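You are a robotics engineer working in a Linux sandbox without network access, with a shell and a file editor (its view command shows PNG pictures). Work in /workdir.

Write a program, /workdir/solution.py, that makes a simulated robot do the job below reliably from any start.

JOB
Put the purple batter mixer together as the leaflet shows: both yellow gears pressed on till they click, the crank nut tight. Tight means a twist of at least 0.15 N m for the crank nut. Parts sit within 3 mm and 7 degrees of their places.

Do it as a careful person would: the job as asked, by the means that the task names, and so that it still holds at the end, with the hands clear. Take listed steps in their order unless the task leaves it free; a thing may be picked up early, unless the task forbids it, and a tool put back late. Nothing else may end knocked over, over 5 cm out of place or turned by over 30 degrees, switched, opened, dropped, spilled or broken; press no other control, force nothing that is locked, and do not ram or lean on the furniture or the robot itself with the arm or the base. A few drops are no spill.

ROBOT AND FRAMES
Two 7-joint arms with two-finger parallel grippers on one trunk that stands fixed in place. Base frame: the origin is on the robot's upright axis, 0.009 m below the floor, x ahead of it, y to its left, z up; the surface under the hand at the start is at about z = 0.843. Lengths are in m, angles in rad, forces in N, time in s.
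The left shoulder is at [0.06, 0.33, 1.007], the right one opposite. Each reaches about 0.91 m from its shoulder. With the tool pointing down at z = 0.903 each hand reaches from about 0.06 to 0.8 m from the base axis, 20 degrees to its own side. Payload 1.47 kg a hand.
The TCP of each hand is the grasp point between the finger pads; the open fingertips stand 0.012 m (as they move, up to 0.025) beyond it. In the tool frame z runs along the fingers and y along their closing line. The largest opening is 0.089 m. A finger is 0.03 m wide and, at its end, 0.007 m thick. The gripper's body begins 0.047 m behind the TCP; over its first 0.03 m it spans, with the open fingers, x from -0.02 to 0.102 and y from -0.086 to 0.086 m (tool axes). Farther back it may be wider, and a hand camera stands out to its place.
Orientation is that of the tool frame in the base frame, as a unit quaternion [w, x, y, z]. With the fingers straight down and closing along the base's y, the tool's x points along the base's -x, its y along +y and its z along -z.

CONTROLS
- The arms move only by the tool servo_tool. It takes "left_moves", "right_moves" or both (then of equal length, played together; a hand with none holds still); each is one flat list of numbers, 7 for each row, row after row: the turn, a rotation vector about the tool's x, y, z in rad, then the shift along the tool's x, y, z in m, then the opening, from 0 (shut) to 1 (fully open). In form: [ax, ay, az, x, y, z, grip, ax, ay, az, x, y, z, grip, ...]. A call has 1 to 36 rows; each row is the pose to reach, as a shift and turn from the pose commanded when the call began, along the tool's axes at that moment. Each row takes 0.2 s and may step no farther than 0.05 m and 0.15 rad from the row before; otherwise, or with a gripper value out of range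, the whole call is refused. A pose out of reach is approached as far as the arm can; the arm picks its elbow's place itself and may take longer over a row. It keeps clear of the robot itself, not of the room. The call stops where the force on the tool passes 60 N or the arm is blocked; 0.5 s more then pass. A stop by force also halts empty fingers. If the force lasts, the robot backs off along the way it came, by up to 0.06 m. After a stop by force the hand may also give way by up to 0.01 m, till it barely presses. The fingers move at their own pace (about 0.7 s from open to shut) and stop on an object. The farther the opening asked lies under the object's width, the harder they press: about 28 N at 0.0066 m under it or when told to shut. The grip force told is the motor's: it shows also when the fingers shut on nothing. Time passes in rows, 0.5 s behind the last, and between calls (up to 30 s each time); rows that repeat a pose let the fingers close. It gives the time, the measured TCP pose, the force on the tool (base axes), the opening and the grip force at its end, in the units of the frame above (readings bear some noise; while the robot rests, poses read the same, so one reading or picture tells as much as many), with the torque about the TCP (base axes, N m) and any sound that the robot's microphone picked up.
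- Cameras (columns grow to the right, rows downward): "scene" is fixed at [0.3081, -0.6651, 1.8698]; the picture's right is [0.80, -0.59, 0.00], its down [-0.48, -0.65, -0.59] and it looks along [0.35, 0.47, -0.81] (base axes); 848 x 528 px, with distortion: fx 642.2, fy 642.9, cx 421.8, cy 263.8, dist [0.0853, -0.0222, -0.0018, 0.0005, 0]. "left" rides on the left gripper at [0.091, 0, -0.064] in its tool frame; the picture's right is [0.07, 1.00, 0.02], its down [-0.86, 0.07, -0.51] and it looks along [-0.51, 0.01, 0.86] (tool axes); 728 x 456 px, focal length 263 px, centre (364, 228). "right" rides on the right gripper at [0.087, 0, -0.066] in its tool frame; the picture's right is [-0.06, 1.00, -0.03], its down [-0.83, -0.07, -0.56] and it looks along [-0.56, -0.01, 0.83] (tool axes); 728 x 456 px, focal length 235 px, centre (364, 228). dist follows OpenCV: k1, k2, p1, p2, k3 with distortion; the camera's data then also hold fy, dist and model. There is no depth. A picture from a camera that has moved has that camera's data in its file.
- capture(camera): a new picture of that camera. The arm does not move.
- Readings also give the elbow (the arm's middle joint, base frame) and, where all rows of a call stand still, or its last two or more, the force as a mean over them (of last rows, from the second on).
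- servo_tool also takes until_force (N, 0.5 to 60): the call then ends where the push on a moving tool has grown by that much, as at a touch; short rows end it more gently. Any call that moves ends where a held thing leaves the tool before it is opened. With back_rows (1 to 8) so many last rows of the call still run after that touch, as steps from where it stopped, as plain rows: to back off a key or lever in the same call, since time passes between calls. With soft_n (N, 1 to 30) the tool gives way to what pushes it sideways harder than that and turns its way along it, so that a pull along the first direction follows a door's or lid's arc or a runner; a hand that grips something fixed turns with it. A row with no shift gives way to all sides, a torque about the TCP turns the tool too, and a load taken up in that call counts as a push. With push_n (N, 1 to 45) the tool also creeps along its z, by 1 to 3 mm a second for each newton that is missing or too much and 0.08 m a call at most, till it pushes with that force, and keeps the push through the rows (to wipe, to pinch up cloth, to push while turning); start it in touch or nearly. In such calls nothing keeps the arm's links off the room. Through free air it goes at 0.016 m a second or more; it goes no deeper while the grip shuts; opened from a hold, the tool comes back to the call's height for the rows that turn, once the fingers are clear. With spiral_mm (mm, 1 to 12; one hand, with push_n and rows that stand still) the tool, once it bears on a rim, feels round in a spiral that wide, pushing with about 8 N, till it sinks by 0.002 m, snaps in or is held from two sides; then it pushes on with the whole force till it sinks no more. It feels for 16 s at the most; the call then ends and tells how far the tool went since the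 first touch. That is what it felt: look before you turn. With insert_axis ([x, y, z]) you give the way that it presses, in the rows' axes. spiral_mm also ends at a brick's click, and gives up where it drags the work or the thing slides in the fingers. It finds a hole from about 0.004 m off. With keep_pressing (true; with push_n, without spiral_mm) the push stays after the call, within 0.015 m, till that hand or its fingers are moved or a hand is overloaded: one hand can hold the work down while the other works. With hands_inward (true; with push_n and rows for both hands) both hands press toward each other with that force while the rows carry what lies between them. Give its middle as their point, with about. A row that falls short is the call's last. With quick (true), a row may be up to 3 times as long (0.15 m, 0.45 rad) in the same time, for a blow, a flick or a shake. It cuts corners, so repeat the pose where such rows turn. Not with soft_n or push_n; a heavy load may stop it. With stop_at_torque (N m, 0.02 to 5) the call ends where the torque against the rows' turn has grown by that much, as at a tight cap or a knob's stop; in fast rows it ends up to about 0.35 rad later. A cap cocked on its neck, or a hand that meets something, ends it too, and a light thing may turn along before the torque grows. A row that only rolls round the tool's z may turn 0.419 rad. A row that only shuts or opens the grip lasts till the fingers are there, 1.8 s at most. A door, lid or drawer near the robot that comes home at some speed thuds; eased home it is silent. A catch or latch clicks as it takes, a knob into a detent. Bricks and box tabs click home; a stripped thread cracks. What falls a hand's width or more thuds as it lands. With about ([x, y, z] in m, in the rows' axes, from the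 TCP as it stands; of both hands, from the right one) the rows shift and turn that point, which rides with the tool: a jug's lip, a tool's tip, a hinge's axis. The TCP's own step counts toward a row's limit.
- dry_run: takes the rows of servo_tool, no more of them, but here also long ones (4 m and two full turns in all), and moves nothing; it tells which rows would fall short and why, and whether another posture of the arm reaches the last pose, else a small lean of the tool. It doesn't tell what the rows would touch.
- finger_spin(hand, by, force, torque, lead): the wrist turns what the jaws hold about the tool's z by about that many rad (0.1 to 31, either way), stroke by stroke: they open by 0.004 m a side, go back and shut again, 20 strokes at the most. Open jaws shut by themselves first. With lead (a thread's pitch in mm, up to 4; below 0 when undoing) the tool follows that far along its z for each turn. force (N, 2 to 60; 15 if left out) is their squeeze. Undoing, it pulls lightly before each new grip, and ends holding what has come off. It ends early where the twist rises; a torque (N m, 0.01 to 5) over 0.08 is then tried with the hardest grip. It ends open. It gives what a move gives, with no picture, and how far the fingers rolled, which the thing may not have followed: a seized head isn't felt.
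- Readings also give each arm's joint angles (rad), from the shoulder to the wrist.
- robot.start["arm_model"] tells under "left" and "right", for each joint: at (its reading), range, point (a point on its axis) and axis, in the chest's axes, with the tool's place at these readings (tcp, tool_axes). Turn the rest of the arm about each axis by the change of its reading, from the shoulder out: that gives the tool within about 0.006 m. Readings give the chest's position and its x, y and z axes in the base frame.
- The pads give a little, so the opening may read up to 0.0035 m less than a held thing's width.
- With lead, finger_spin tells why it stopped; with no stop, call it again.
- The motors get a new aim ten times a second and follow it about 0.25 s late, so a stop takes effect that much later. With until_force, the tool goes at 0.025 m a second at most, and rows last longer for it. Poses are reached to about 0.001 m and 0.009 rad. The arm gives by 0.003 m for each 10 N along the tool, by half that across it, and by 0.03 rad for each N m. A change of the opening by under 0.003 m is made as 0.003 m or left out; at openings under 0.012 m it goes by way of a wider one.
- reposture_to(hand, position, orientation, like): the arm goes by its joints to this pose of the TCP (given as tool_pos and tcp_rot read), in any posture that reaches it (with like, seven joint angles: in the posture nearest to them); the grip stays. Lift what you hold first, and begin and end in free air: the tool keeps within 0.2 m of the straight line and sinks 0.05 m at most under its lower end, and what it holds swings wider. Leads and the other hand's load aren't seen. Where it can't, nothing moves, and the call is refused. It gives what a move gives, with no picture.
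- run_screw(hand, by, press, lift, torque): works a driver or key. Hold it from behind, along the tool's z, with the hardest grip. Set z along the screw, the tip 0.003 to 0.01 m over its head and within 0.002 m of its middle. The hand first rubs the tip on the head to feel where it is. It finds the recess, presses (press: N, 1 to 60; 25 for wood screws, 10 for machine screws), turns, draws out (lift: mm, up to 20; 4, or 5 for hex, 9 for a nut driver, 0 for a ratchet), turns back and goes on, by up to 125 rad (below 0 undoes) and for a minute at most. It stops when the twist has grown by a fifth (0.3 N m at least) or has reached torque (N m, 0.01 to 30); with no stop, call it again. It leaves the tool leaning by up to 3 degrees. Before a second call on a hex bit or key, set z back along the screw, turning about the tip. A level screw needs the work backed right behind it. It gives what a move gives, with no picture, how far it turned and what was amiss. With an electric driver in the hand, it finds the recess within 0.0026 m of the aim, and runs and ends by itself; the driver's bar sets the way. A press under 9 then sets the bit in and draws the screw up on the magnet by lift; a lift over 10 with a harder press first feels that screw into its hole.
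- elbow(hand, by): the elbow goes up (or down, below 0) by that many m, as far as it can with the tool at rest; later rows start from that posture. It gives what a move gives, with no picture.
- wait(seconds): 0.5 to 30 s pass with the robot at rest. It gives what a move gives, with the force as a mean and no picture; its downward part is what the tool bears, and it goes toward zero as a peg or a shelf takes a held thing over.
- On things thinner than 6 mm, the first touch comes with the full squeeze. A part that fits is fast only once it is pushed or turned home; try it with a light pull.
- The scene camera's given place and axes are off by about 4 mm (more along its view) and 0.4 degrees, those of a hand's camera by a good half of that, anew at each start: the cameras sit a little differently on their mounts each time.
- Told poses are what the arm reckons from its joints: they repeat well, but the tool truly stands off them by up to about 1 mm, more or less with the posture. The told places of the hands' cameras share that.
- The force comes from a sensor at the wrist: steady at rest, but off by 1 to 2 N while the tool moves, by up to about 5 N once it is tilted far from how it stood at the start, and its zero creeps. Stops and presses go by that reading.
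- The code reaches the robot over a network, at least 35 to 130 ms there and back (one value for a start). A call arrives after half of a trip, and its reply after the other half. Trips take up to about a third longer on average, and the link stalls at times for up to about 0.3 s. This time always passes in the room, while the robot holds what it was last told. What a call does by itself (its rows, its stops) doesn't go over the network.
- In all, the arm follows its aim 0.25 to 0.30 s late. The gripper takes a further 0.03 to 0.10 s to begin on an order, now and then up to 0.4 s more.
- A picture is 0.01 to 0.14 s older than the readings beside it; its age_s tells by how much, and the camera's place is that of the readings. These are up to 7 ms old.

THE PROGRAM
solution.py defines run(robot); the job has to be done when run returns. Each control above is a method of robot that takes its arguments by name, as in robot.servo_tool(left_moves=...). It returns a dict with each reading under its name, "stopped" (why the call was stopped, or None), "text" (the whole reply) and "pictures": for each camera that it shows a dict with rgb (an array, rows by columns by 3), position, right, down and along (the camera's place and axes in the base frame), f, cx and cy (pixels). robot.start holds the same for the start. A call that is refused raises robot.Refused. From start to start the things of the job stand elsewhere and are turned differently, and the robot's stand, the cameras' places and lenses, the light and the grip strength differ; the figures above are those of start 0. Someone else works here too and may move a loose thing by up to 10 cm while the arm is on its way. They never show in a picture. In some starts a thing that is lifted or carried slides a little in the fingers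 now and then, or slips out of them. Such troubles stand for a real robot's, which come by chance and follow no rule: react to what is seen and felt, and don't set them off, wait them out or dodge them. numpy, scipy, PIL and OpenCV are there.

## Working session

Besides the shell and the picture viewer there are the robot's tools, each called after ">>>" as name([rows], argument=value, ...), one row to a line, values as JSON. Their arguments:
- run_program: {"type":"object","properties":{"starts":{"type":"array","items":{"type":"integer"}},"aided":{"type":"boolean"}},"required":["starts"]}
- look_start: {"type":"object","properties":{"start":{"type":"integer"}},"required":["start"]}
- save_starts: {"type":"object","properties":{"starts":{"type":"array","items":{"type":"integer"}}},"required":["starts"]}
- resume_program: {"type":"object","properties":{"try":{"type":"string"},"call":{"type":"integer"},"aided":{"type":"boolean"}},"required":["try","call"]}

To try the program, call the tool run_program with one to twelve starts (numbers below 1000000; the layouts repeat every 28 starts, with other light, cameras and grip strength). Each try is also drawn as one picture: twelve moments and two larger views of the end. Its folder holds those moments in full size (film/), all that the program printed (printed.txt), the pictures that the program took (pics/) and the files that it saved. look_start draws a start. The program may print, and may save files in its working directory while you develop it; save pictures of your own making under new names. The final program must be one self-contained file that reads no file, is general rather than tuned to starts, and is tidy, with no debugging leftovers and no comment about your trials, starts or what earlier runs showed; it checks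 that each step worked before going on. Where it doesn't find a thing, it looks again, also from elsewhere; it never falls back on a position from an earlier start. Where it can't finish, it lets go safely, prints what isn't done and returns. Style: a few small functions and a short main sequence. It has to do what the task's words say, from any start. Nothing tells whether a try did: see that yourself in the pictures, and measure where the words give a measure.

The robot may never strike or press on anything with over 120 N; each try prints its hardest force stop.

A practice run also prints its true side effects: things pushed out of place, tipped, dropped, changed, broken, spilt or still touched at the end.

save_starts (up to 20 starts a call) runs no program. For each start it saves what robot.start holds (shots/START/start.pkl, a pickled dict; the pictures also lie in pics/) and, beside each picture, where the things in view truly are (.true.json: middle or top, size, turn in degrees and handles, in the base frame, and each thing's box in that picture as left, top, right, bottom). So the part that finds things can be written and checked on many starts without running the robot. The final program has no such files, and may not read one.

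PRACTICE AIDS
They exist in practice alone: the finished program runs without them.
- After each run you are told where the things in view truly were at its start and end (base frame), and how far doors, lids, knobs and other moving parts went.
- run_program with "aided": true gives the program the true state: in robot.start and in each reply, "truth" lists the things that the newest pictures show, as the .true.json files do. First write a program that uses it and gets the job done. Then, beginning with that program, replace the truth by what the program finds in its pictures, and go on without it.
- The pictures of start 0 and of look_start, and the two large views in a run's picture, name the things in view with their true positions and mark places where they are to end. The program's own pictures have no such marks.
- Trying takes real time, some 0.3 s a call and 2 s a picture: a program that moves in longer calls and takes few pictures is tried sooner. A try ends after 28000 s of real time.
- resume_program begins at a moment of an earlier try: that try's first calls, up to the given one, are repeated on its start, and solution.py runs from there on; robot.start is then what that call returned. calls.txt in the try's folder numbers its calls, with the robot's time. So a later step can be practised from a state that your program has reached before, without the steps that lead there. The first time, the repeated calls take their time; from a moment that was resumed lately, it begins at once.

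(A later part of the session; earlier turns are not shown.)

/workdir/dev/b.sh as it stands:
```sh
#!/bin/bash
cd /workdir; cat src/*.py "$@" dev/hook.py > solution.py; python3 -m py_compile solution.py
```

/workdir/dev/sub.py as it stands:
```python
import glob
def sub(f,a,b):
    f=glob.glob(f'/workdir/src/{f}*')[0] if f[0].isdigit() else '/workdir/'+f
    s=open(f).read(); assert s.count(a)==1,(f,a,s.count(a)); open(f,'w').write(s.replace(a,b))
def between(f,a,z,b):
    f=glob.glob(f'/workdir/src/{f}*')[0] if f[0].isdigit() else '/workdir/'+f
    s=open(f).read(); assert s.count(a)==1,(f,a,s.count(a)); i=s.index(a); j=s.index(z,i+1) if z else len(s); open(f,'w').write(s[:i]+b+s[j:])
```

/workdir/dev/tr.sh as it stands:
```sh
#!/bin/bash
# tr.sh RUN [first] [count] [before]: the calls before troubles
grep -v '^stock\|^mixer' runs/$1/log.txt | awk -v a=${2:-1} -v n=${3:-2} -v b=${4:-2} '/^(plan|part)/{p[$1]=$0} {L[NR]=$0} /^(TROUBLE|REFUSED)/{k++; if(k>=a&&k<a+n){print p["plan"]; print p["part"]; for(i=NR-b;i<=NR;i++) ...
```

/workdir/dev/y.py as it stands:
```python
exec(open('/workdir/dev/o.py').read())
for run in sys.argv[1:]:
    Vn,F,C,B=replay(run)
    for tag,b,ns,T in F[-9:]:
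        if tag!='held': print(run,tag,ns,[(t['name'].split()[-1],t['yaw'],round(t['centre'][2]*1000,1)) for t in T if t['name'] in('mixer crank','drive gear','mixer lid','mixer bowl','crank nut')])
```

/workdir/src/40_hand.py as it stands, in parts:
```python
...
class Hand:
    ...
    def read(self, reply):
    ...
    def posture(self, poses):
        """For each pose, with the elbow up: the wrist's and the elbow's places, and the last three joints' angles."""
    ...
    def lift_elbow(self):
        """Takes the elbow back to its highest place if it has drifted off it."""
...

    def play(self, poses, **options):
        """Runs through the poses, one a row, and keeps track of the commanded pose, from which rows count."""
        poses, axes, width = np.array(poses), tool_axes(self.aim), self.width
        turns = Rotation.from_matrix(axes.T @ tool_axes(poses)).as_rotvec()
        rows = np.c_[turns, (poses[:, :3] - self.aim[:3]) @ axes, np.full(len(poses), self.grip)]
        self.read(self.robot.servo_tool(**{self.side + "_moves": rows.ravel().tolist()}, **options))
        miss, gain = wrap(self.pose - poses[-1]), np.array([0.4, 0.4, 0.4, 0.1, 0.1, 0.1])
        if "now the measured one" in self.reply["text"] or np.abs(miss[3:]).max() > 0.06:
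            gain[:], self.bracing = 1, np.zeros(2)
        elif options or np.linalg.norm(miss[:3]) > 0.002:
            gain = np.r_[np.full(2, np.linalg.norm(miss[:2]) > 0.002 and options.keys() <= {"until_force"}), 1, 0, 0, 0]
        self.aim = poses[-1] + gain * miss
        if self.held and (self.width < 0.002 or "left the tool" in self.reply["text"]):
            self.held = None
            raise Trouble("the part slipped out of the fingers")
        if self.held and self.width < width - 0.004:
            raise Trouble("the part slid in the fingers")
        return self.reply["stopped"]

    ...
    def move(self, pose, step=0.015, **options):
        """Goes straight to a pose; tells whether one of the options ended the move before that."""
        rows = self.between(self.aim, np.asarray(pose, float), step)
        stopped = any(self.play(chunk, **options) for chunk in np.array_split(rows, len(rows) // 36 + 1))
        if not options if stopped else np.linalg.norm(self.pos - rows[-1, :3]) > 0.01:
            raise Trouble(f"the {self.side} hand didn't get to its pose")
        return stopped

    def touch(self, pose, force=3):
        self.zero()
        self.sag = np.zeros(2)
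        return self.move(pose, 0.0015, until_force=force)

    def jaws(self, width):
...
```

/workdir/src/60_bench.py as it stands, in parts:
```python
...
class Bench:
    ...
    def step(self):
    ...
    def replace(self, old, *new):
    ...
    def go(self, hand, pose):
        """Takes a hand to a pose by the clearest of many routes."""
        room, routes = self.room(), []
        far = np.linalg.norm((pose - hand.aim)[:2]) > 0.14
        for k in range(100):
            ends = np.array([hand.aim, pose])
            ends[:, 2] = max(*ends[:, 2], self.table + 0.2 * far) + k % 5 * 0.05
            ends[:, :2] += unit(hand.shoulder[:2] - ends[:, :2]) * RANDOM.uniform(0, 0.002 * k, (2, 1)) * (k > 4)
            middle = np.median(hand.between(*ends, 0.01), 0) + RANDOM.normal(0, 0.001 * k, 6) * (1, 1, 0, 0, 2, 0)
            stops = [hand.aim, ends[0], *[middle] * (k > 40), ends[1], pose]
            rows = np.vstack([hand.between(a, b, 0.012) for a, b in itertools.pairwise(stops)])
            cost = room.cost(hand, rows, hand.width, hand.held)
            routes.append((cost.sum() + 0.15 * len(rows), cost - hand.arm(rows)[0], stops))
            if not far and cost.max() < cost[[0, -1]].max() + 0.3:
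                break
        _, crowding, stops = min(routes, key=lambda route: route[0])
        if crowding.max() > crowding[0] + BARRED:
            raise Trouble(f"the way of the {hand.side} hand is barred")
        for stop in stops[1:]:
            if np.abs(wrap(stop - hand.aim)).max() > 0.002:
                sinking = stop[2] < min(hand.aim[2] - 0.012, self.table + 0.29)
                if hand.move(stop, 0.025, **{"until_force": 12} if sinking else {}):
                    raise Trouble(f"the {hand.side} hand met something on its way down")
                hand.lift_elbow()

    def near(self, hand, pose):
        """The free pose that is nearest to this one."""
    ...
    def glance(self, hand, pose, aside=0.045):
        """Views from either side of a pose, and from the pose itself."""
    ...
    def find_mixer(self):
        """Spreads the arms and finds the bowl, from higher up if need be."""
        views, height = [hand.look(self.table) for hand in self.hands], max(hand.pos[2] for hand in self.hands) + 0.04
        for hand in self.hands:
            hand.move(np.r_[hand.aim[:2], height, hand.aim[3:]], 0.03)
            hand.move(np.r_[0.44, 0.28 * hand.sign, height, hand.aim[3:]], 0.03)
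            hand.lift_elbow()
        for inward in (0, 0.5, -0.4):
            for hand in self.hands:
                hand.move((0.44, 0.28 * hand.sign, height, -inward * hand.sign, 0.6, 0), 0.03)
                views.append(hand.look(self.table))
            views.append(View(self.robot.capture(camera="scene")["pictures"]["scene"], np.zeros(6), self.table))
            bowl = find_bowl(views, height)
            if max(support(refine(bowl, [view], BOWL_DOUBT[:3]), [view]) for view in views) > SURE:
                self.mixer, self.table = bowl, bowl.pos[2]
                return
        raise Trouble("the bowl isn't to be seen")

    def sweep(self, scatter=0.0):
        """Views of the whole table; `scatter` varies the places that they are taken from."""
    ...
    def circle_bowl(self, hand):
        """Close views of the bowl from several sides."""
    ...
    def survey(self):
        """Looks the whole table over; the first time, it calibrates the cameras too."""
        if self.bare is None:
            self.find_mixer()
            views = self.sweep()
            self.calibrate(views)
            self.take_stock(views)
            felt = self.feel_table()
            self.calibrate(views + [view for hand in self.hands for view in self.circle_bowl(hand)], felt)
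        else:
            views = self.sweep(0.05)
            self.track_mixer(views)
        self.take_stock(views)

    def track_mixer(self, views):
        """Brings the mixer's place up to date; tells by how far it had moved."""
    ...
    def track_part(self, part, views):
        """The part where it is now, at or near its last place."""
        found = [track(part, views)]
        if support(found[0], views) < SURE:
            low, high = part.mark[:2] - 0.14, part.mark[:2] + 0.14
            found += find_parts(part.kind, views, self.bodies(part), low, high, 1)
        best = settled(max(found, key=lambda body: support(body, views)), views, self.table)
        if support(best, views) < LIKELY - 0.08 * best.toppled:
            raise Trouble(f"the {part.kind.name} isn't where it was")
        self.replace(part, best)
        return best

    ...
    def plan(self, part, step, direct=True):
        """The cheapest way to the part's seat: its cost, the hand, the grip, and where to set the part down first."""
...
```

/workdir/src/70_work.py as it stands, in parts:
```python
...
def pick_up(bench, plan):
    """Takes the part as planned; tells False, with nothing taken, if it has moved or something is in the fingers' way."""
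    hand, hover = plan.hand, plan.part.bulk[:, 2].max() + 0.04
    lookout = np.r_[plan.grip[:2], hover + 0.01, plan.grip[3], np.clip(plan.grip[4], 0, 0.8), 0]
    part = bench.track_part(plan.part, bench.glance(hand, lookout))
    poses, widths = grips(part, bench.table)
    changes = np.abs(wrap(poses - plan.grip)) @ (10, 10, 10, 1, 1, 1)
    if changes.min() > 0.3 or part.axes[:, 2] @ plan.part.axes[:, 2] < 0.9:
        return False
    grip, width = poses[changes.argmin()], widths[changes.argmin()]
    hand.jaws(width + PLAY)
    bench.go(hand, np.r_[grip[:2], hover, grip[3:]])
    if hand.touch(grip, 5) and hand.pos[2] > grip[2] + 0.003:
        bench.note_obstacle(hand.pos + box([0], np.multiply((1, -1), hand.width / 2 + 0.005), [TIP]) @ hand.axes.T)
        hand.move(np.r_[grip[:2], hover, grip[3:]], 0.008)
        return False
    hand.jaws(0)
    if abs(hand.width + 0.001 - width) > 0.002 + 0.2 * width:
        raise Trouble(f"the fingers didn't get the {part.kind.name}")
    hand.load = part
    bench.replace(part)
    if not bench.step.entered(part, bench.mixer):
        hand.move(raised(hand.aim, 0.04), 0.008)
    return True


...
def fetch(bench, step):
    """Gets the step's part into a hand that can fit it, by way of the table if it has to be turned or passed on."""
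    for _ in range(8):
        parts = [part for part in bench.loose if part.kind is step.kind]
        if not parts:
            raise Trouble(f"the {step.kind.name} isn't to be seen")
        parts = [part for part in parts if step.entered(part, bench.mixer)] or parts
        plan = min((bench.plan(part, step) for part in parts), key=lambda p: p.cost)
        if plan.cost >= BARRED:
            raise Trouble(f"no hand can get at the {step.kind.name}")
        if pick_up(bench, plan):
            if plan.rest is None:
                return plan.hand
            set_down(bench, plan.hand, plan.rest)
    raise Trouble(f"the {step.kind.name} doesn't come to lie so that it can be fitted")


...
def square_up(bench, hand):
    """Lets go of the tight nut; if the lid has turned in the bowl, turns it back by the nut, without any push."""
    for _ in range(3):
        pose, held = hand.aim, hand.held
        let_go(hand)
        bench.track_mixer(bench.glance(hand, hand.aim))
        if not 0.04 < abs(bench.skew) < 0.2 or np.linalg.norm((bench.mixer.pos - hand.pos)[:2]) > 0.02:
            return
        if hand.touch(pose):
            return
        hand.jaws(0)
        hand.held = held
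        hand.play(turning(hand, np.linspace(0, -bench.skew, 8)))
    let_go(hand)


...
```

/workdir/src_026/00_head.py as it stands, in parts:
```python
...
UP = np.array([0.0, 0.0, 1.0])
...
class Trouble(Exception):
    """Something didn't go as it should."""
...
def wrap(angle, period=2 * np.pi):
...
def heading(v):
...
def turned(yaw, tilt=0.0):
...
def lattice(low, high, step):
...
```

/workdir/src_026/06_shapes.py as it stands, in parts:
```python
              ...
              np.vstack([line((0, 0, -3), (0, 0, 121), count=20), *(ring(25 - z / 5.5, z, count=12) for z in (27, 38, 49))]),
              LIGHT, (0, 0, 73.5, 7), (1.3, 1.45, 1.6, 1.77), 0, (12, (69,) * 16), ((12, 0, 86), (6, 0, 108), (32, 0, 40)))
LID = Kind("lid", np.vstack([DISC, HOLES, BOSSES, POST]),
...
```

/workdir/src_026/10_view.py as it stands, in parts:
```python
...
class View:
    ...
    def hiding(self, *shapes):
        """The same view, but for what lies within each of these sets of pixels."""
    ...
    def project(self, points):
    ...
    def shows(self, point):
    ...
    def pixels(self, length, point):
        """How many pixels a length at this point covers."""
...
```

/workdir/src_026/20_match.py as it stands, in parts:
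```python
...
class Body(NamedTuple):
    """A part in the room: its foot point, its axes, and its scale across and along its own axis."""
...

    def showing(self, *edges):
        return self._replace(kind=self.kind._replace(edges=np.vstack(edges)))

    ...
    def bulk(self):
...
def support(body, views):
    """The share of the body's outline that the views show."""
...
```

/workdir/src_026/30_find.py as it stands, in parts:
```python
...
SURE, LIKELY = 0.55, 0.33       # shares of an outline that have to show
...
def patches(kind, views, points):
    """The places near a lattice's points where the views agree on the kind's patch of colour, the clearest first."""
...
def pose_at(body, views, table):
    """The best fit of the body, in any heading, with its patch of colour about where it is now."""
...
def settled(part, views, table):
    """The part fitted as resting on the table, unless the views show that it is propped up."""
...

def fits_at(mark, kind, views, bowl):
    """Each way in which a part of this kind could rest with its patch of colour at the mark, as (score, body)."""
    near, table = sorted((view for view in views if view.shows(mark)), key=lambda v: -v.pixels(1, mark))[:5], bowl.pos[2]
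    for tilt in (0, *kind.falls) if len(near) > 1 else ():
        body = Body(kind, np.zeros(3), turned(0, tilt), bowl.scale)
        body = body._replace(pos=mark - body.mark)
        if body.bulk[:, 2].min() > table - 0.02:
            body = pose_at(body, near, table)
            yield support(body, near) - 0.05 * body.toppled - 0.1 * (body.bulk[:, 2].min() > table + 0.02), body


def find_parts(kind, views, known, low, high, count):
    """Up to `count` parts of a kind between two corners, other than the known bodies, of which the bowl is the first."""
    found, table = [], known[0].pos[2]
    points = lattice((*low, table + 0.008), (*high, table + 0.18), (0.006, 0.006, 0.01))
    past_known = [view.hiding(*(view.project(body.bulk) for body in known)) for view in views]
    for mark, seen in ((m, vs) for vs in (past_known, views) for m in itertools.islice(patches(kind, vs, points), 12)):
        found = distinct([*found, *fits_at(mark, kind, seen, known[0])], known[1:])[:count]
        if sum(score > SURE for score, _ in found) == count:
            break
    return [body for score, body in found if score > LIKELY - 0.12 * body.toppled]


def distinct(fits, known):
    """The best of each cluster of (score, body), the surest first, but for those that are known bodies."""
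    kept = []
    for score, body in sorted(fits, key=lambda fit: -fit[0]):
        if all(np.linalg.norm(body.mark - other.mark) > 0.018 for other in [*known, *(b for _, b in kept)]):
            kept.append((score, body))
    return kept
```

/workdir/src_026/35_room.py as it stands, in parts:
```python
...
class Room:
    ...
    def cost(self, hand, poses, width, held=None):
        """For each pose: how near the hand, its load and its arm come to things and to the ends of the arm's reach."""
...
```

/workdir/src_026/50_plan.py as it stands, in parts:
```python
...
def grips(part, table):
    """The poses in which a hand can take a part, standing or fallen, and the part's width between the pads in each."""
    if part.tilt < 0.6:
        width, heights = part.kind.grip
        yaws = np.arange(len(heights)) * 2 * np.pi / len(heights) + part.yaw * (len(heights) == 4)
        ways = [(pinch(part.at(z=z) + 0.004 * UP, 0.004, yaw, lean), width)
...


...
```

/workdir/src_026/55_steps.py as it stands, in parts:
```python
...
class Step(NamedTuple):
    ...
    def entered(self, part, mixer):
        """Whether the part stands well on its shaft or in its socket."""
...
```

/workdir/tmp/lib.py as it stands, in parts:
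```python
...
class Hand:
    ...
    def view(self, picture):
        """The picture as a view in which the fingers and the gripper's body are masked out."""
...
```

```bash
cd /workdir && python3 dev/y.py 028_start2 | sed -E "s/, [0-9.]+\)/)/g; s/'//g" | cut -c12-130 | grep mixer; n=$(grep -n '^screw_on' runs/028_start2/log.txt | cut -d: -f1); sed -n "$((n-4)),$((n+16))p" runs/028_start2/log.txt | sed -E 's/ q \[[^]]*\] e [0-9.]+//; s/, /,/g' | cut -c5-150 | awk 'NR<8||NR>13'; bash dev/tr.sh 028_start25 1 3 1 | grep -v '^[0-9]* [0-9.]* . .*w \(88\|2\)'; bash dev/s.sh 028_start25 | cut -c1-450 | sed 's/TROUBLE [0-9]* the /!/g'; grep '^stock beater' runs/028_start25/log.txt | cut -c14- | tail -8
```

```text
mixer [136, 137, 138] [(bowl, -25.0), (lid, -26.0), (gear, 64.0), (crank, -32.0), (nut, 72.0)]
mixer [142, 143, 144] [(bowl, -25.0), (lid, -26.0), (gear, 64.0), (crank, -32.0), (nut, 72.0)]
mixer [145, 146, 147] [(bowl, -25.0), (lid, -26.0), (gear, 64.0), (crank, -32.0), (nut, 72.0)]
 995 1875.2 r [706.9,-87.5,798.9] [0.559,0.023,-0.007] F [0.5,1.2,18.3] T [0.04,-0.06,0.18] w 25.6 
 996 1876.7 r [706.7,-87.2,798.8] [0.535,0.022,-0.012] F [0.1,-0.2,17.4] T [0.04,-0.1,0.23] w 25.2 
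 997 1877.5 r [706.8,-87.3,798.7] [0.549,0.022,-0.01] F [-0.4,0.4,17.8] T [0.07,-0.09,-0.08] w 25.2 
 998 1879.5 r [706.8,-87.1,798.7] [0.549,0.002,-0.009] F [1.6,0.6,2.0] T [0.07,-0.26,-0.02] w 25.2 
w_on 998 [0.6,1.1,-1.0]
 999 1880.6 r [705.9,-87.5,797.7] [0.549,-0.002,-0.001] F [-0.3,0.3,-0.2] T [-0.02,-0.06,-0.01] w 38.9 
 1000 1881.8 r [705.7,-87.7,821.4] [0.549,-0.002,-0.001] F [-0.5,0.0,-0.5] T [0.01,-0.09,-0.01] w 38.9 
 1009 1889.6 r [685.9,-87.9,841.9] [0.549,-0.005,-0.005] F [0.1,-0.6,-0.2] T [0.1,-0.01,-0.02] w 38.9 
 1010 1890.7 r [685.5,-87.7,841.8] [0.549,-0.002,-0.001] F [-0.3,-0.1,-0.3] T [0.03,-0.06,-0.02] w 38.9 
r [145,146,147] bowl at [708.0,-87.0,688.0] yaw -31 tilt 0 ERR [0.6,2.3,2.4] true yaw -25.0 tilt 0 moved 2.2 skew -6.0 0.49
 1012 1892.5 r [685.5,-87.7,841.8] [0.549,-0.002,-0.001] F [-0.2,-0.1,-0.2] T [0.04,-0.05,-0.02] w 52.7 
 1013 1895.5 r [685.9,-87.0,902.3] [0.549,-0.002,-0.001] F [0.1,-0.2,-0.5] T [0.05,0.0,-0.02] w 52.7 
 1014 1897.8 r [560.5,-136.2,967.0] [0.549,-0.002,-0.001] F [-0.3,-0.2,0.0] T [0.05,-0.06,-0.02] w 52.7 
 1015 1900.1 r [465.8,-314.1,966.8] [0.272,0.196,-0.003] F [-0.6,-0.4,-0.2] T [0.08,-0.12,-0.01] w 52.7 
 1016 1902.5 r [345.0,-472.9,967.8] [0.0,-0.002,0.0] F [-0.4,0.1,-0.2] T [0.01,-0.08,-0.01] w 52.7 
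plan 112 beater 6.5 right [0.6,0.09,0.75,5.93,0.3,0.0] [0.63,-0.16,0.76,1.53,0.3,-0.0]
 beater at [578.0,96.0,723.0] yaw -98 tilt 75 ERR [-0.8,0.3,-1.4] true yaw 70.0 tilt 75 moved [0.2,-0.3,-0.4] 0.57
TROUBLE 129 the fingers didn't get the beater
plan 280 beater 8.9 right [0.59,-0.35,0.73,5.02,-0.3,0.0] [0.62,-0.03,0.76,-1.26,-0.3,-0.0]
 beater at [626.0,-174.0,715.0] yaw 167 tilt 104 ERR [0.1,0.9,-0.6] true yaw 180.0 tilt 103 moved [-1.3,5.1,-0.0] 0.54
293 584.8 r [594.5,-351.6,778.1] [-1.26,-0.002,-0.001] F [-0.1,0.1,0.6] w 50.5 q [-0.3,0.5,0.3,2.0,-0.2,0.7,1.4] e 1.24 
TROUBLE 294 the beater isn't where it was
plan 352 beater 9.2 right [0.46,-0.34,0.74,1.29,0.0,0.0] [0.62,-0.03,0.75,1.91,0.0,-0.0]
 beater at [626.0,-174.0,715.0] yaw 167 tilt 104 ERR [0.1,0.9,-0.6] true yaw 180.0 tilt 103 moved [-1.3,5.1,-0.0] 0.54
363 697.7 r [456.1,-336.2,796.8] [1.284,0.002,-0.001] F [-0.3,0.2,0.8] w 64.5 q [0.4,0.1,-0.4,2.5,0.1,0.6,-1.4] e 1.295 
TROUBLE 364 the beater isn't where it was
== 028_start25
 112 beater c6.5 r 0.3> !fingers didn't get the beater | 193 beater c7.4 r 0.0> | 218 beater c0.9 l -0.6 | 234 beater c2.1 l 1.08 lower 0.4 home 0.4 | 280 beater c8.9 r -0.3> !beater isn't where it was | 352 beater c9.2 r 0.0> !beater isn't where it was | 419 beater c4.3 r 0.8 lower -0.2 home -0.2 | 459 lid c0.1 r 0.0 lower 0.6 home 1.6 | 498 small gear c0.5 l 0.0 lower 0.9 snap_on -0.7 | 546 small gea
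cal [0.0, 0.6, -0.6] skew 0.0 skew -0.2 skew -0.0 skew -0.4 
at [600.0, -358.0, 711.0] yaw 27 tilt 103 ERR [20.9, -454.5, -13.3] true yaw 70.0 tilt 75 0.13
at [578.0, 98.0, 727.0] yaw 57 tilt 80 ERR [-1.2, 1.8, 2.9] true yaw 70.0 tilt 75 0.55
at [600.0, -360.0, 710.0] yaw -175 tilt 103 ERR [20.7, -456.3, -14.4] true yaw 70.0 tilt 75 0.14
at [578.0, 97.0, 724.0] yaw -102 tilt 78 ERR [-1.0, 0.8, -0.4] true yaw 70.0 tilt 75 0.56
at [579.0, 99.0, 724.0] yaw 78 tilt 76 ERR [-0.4, 0.7, 0.7] true yaw 73.0 tilt 75 0.54
at [600.0, -372.0, 705.0] yaw 19 tilt 91 ERR [21.3, -469.6, -18.3] true yaw 73.0 tilt 75 0.17
at [452.0, -352.0, 717.0] yaw -26 tilt 106 ERR [-38.3, -240.9, -42.2] true yaw 24.0 tilt 0 0.24
at [437.0, 121.0, 716.0] yaw -83 tilt 102 ERR [-1.0, 0.4, -0.3] true yaw -94.0 tilt 103 0.54
```

```bash
cd /workdir && cat > tmp/ed.py <<'E'
from sub import *
sub('06','((12, 0, 86), (6, 0, 108), (32, 0, 40))','((12, 0, 78), (6, 0, 106), (32, 0, 40))')
sub('20','''    def showing(self, *edges):''','''    def covers(self, points, margin=0.0):
        """For the bowl: whether the points lie in it or over it."""
        return np.linalg.norm(points[..., :2] - self.pos[:2], axis=-1) < 75 * self.scale[0] + margin

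    def showing(self, *edges):''')
between('30','def fits_at(','def distinct(','''def fits_at(mark, kind, views, bowl):
    """Each way in which a part of this kind could rest with its patch of colour at the mark, as (score, body)."""
    views, table = sorted((view for view in views if view.shows(mark)), key=lambda v: -v.pixels(1, mark)), bowl.pos[2]
    near, tilts = views[:5], (0, *kind.falls)
    if bowl.covers(mark):
        views, tilts = near, np.arange(0, 3.2, 0.35)
    for tilt in tilts if len(near) > 1 else ():
        body = Body(kind, np.zeros(3), turned(0, tilt), bowl.scale)
        body = body._replace(pos=mark - body.mark)
        if body.bulk[:, 2].min() > table - 0.02:
            body = pose_at(body, near, table)
            odd = 0.05 * body.toppled + 0.1 * (body.bulk[:, 2].min() > table + 0.02 and not bowl.covers(mark))
            yield 0.3 * support(body, near) + 0.7 * support(body, views) - odd, body


def find_parts(kind, views, known, low, high, count):
    """Up to `count` parts of a kind between two corners, other than the known bodies, of which the bowl is the first."""
    found, bowl = [], known[0]
    anywhere, in_bowl = (lattice((*a, 0.008), (*b, 0.18), (0.006, 0.006, 0.01)) + bowl.pos[2] * UP
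                         for a, b in ((low, high), (bowl.pos[:2] - 0.09, bowl.pos[:2] + 0.09)))
    past_known = [view.hiding(*(view.project(body.bulk) for body in known)) for view in views]
    for seen, points, tries in ((past_known, anywhere, 12), (views, in_bowl, 6), (views, anywhere, 6)):
        for mark in itertools.islice(patches(kind, seen, points), tries):
            found = distinct([*found, *fits_at(mark, kind, seen, bowl)], known[1:])[:count]
            if sum(score > SURE for score, _ in found) == count:
                return [body for _, body in found]
    return [body for score, body in found if score > LIKELY - 0.12 * body.toppled]


''')
sub('50','    if part.tilt < 0.6:\n','    if part.tilt < 0.2:\n')
sub('60','''        best = settled(max(found, key=lambda body: support(body, views)), views, self.table)
''','''        best = max(found, key=lambda body: support(body, views))
        best = best if self.mixer.covers(best.mark) else settled(best, views, self.table)
''')
sub('60','''            views = self.sweep(0.05)
''','''            views = self.sweep(0.05) + self.circle_bowl(self.hands[int(self.mixer.pos[1] < 0)])
''')
sub('60','''            hand.move(np.r_[0.44, 0.28 * hand.sign, height, hand.aim[3:]], 0.03)
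''','''            hand.unwind(np.array([0.5, 0.3 * hand.sign, height, 0, 0, 0]))
''')
sub('60','''            routes.append((cost.sum() + 0.15 * len(rows),''','''            over_bowl = self.mixer.covers(rows, 0.04).sum() if hand.held else 0
            routes.append((cost.sum() + 0.15 * len(rows) + 0.3 * over_bowl,''')
sub('60','''            middle = np.median(''','''            ends[0, 3:] = ends[k % 3 == 2 and 1 or 0, 3:]
            middle = np.median('''.replace('k % 3 == 2 and 1 or 0','k % 3 // 2'))
sub('60','''                hand.lift_elbow()

    def near''','''                if not hand.held and stop[2] > self.table + 0.3:
                    hand.uncross()
                hand.lift_elbow()

    def near''')
sub('40','''    def play(self, poses, **options):''','''    def uncross(self):
        """Takes the shoulder out of its mirrored posture, in which its joints are near their ends."""
        joints, way = self.reply[self.side + "_joint angles"], heading(self.posture(self.pose[None])[0][0])
        if abs(joints[2]) > 1.5:
            with contextlib.suppress(self.robot.Refused):
                self.read(self.robot.reposture_to(
                    hand=self.side, position=self.pos.tolist(), orientation=list(self.reply[self.side + "_tcp_rot"]),
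                    like=[float(way), -joints[1], 0, *joints[3:]]))
                self.aim = self.pose

    def unwind(self, pose):
        """Goes to a pose from one with the camera toward the trunk, turning away from the nearer end of the wrist."""
        start, side = self.aim.copy(), np.pi / 2 * np.sign(self.reply[self.side + "_joint angles"][6])
        start[3] = side + wrap(start[3] - side)
        self.play(np.linspace(start, pose, 30))

    def play(self, poses, **options):''')
between('40','        rows = self.between(self.aim, np.asarray','    def touch(','''        start, rows = self.aim, self.between(self.aim, np.asarray(pose, float), step)
        for chunk in np.array_split(rows, len(rows) // 36 + 1):
            stopped = self.play(chunk, **options)
            if stopped and options:
                return True
            if stopped or np.abs(wrap(self.pose - chunk[-1]) / np.repeat((0.01, 0.06), 3)).max() > 1:
                self.play(self.between(self.aim, start, step)[:36])
                raise Trouble(f"the {self.side} hand didn't get to its pose")
        return False

''')
sub('70','''        if not 0.04 < abs(bench.skew) < 0.2 or np.linalg.norm((bench.mixer.pos - hand.pos)[:2]) > 0.02:
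            return
''','''        if not 0.04 < abs(bench.skew) < 0.25 or moved > 0.006:
            return
        bench.go(hand, over)
''')
sub('70','''        bench.track_mixer(bench.glance(hand, hand.aim))
''','''        over = hand.aim
        moved = bench.track_mixer(bench.glance(hand, over))
''')
sub('70','''    if abs(hand.width + 0.001 - width) > 0.002 + 0.2 * width:''','''    if hand.width < 0.003 or plan.rest is None and abs(hand.width + 0.001 - width) > 0.004:''')
sub('70','''parts = [part for part in parts if step.entered(part, bench.mixer)] or parts''','''parts = [part for part in parts if bench.mixer.covers(part.mark)] or parts''')
E
PYTHONPATH=dev python3 tmp/ed.py; python3 dev/t2.py LID,BEATER 028_start14:31 028_start25 024_start12 028_start6 | cut -c5- | grep -v lid
cat > dev/x_drop.py <<'E'


_line_up = line_up
def line_up(bench, hand, step, dropped=[]):
    """dev only: lets parts fall over the mixer, to practise getting them back"""
    pose = _line_up(bench, hand, step)
    if len(bench.done) not in dropped and len(bench.done) in DROP:
        dropped.append(len(bench.done))
        rng = np.random.default_rng(int(hand.pos[0] * 1e4))
        hand.move(hand.aim + np.r_[rng.uniform(-0.02, 0.02, 2), 0.005, 0, 0, 0])
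        hand.jaws(hand.width + 0.01)
        raise Trouble("it was dropped for practice")
    return pose
DROP = (0, 1, 3, 5)
E
bash dev/b.sh dev/x_drop.py
```

```text
start14:31 beater [503.0, 252.0, 709.0] tilt 100 [0.8, 0.6, 0.7] 0.62 12s
start14:31 beater [537.0, 15.0, 764.0] tilt 35 [38.5, -253.8, 42.7] 0.59 12s
start25 beater [602.0, -368.0, 708.0] tilt 104 [20.1, -452.0, -12.9] 0.12 2s
start25 beater [454.0, -354.0, 710.0] tilt 106 [-119.7, -438.3, -9.9] 0.20 2s
start12 beater [595.0, -4.0, 754.0] tilt 104 [-0.5, 0.2, 1.3] 0.56 23s
start12 beater [769.0, 57.0, 754.0] tilt 104 [-0.1, 0.5, 1.4] 0.53 23s
start6 beater [606.0, -43.0, 754.0] tilt 100 [0.1, -0.6, -0.8] 0.52 2s
start6 beater [554.0, 79.0, 754.0] tilt 98 [0.4, -0.8, -1.2] 0.61 2s
```

```bash
cd /workdir && wc -l src/*.py && cat src/30_find.py
```

```text
   54 src/00_head.py
   51 src/05_edges.py
   60 src/06_shapes.py
   75 src/10_view.py
  146 src/20_match.py
  117 src/30_find.py
   66 src/35_room.py
  192 src/40_hand.py
   54 src/50_plan.py
   38 src/55_steps.py
  255 src/60_bench.py
  264 src/70_work.py
 1372 total


# ---------------------------------------------------------------- finding things

SURE, LIKELY = 0.55, 0.33       # shares of an outline that have to show


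def votes(points, views, images, doubt=0.7):
    """The mean of the images at the points, over the views that show them; lowered where those are few."""
    total, count = np.zeros(points.shape[:-1]), np.full(points.shape[:-1], doubt)
    for view, image in zip(views, images):
        values = sample(cv2.merge([image * view.open, view.open.astype(np.float32)]), view.project(points))
        total, count = total + values[..., 0], count + values[..., 1]
    return total / count


def fit_sockets(bowl, views):
    """The bowl with this rim, turned and made as high as its two sockets show."""
    sockets = search(bowl.showing(SOCKETS), views, grid(0, 0, span(0.014, 0.002), 0, 0, span(1.57, 0.04)), 0.002)
    rim = bowl.at(z=RIM_Z)
    height = (rim - sockets.at(z=SOCKET_Z))[2] / (RIM_Z - SOCKET_Z)
    return Body(BOWL, rim - UP * RIM_Z * height, sockets.axes, np.array([bowl.scale[0], height]))


def find_bowl(views, ceiling):
    """The bowl, whose foot gives the table's height and whose size gives that of all parts."""
    points = lattice((0.15, -0.7, ceiling - 0.55), (1.1, 0.7, ceiling - 0.1), 0.015)
    score = ndimage.gaussian_filter(votes(points, views, [v.tinted(PURPLE) for v in views]) ** 2, 2.5)
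    bowl = Body(BOWL, points.reshape(-1, 3)[score.argmax()] - 0.05 * UP, np.eye(3), np.full(2, 0.001)).showing(RIM)
    bowl = search(bowl, views, grid(span(0.03, 0.006), span(0.03, 0.006), span(0.04, 0.008)), 0.011)
    bowl = refine(bowl, views, (0.01, 0.01, 0.01, 0, 0, 0, 0.1), reach=12)
    return refine(fit_sockets(bowl, views), views, BOWL_DOUBT, reach=5)


def patches(kind, views, points):
    """The places near a lattice's points where the views agree on the kind's patch of colour, the clearest first."""
    radius, step = kind.mark[3] / 1000, points[1, 0, 0, 0] - points[0, 0, 0, 0]
    heights = [view.data["position"][2] - points[0, 0, 0, 2] for view in views]
    images = [view.tinted(kind.colour, 4 * radius * view.data["f"] / h) for view, h in zip(views, heights)]
    score, width = votes(points, views, images) ** 2, np.array([1, 1, 0]) * radius / step
    score = ndimage.gaussian_filter(score, 0.5 * width) - ndimage.gaussian_filter(score, 1.5 * width)
    peaks = (score == ndimage.maximum_filter(score, 3 * width + (3, 3, 11))) & (score > 0.02)
    crowding = votes(points[:, :, :1], views, [view.busy for view in views])
    score *= 1.1 - ndimage.gaussian_filter(crowding, width + (5, 5, 0))
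    for point in points[peaks][np.argsort(-score[peaks])]:
        near = lattice(point - 1.6 * radius, point + 1.7 * radius, radius / 5)
        middle = np.average(near.reshape(-1, 3), 0, votes(near, views, images).ravel() ** 8 + 1e-12)
        yield point if kind is LID else middle


def pose_at(body, views, table):
    """The best fit of the body, in any heading, with its patch of colour about where it is now."""
    air = body.bulk[:, 2].min() - table
    if abs(air) < (0.008 if body.tilt else 0.02):
        body = body._replace(pos=body.pos - air * UP)
    fine, lean = span(0.003, 0.001), 0.1 * (body.tilt > 0)
    if body.kind is LID:
        disc = search(body.showing(DISC), views, grid(span(0.04, 0.004), span(0.04, 0.004)), 0.008)
        body = body._replace(pos=refine(disc, views, (0.01, 0.01, 0.003), reach=8).pos)
    else:
        wide = 0.002 + body.kind.mark[3] / 12000
        body = search(body, views, grid(0, 0, 0, 0, 0, span(3.14, 0.05)), 0.002)
        body = search(body, views, grid(span(2 * wide, wide / 2), span(2 * wide, wide / 2)), wide)
    body = search(body, views, grid(fine, fine, 0, 0, 0, span(0.1, 0.05)))
    body = search(body, views, grid(0, 0, 0, 0, 0, span(3.14, 0.03)), basis=body.axes)
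    body = search(body, views, grid(fine, fine, span(0.004, 0.002)))
    return refine(body, views, (0.003, 0.003, 0.003, lean, lean, 0.05))


def settled(part, views, table):
    """The part fitted as resting on the table, unless the views show that it is propped up."""
    resting, fine = part, span(0.004, 0.001)
    if part.kind is BEATER and part.tilt > 0.6:
        tilt = np.pi / 2 + np.arctan(BEATER_SLOPE * part.scale[0] / part.scale[1])
        resting = part._replace(axes=turned(heading(part.axes[:, 2]) + np.pi / 2, tilt) @ turned(np.pi / 4))
    resting = resting._replace(pos=resting.pos + UP * (table - resting.bulk[:, 2].min()))
    resting = search(resting, views, grid(fine, fine, 0, 0, 0, span(0.06, 0.03)))
    resting = refine(resting, views, (0.003, 0.003, 0.0002, 0, 0, 0.05))
    return resting if support(resting, views) > 0.8 * support(part, views) else part


def fits_at(mark, kind, views, bowl):
    """Each way in which a part of this kind could rest with its patch of colour at the mark, as (score, body)."""
    views, table = sorted((view for view in views if view.shows(mark)), key=lambda v: -v.pixels(1, mark)), bowl.pos[2]
    near, tilts = views[:5], (0, *kind.falls)
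    if bowl.covers(mark):
        views, tilts = near, np.arange(0, 3.2, 0.35)
    for tilt in tilts if len(near) > 1 else ():
        body = Body(kind, np.zeros(3), turned(0, tilt), bowl.scale)
        body = body._replace(pos=mark - body.mark)
        if body.bulk[:, 2].min() > table - 0.02:
            body = pose_at(body, near, table)
            odd = 0.05 * body.toppled + 0.1 * (body.bulk[:, 2].min() > table + 0.02 and not bowl.covers(mark))
            yield 0.3 * support(body, near) + 0.7 * support(body, views) - odd, body


def find_parts(kind, views, known, low, high, count):
    """Up to `count` parts of a kind between two corners, other than the known bodies, of which the bowl is the first."""
    found, bowl = [], known[0]
    anywhere, in_bowl = (lattice((*a, 0.008), (*b, 0.18), (0.006, 0.006, 0.01)) + bowl.pos[2] * UP
                         for a, b in ((low, high), (bowl.pos[:2] - 0.09, bowl.pos[:2] + 0.09)))
    past_known = [view.hiding(*(view.project(body.bulk) for body in known)) for view in views]
    for seen, points, tries in ((past_known, anywhere, 12), (views, in_bowl, 6), (views, anywhere, 6)):
        for mark in itertools.islice(patches(kind, seen, points), tries):
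            found = distinct([*found, *fits_at(mark, kind, seen, bowl)], known[1:])[:count]
            if sum(score > SURE for score, _ in found) == count:
                return [body for _, body in found]
    return [body for score, body in found if score > LIKELY - 0.12 * body.toppled]


def distinct(fits, known):
    """The best of each cluster of (score, body), the surest first, but for those that are known bodies."""
    kept = []
    for score, body in sorted(fits, key=lambda fit: -fit[0]):
        if all(np.linalg.norm(body.mark - other.mark) > 0.018 for other in [*known, *(b for _, b in kept)]):
            kept.append((score, body))
    return kept
```

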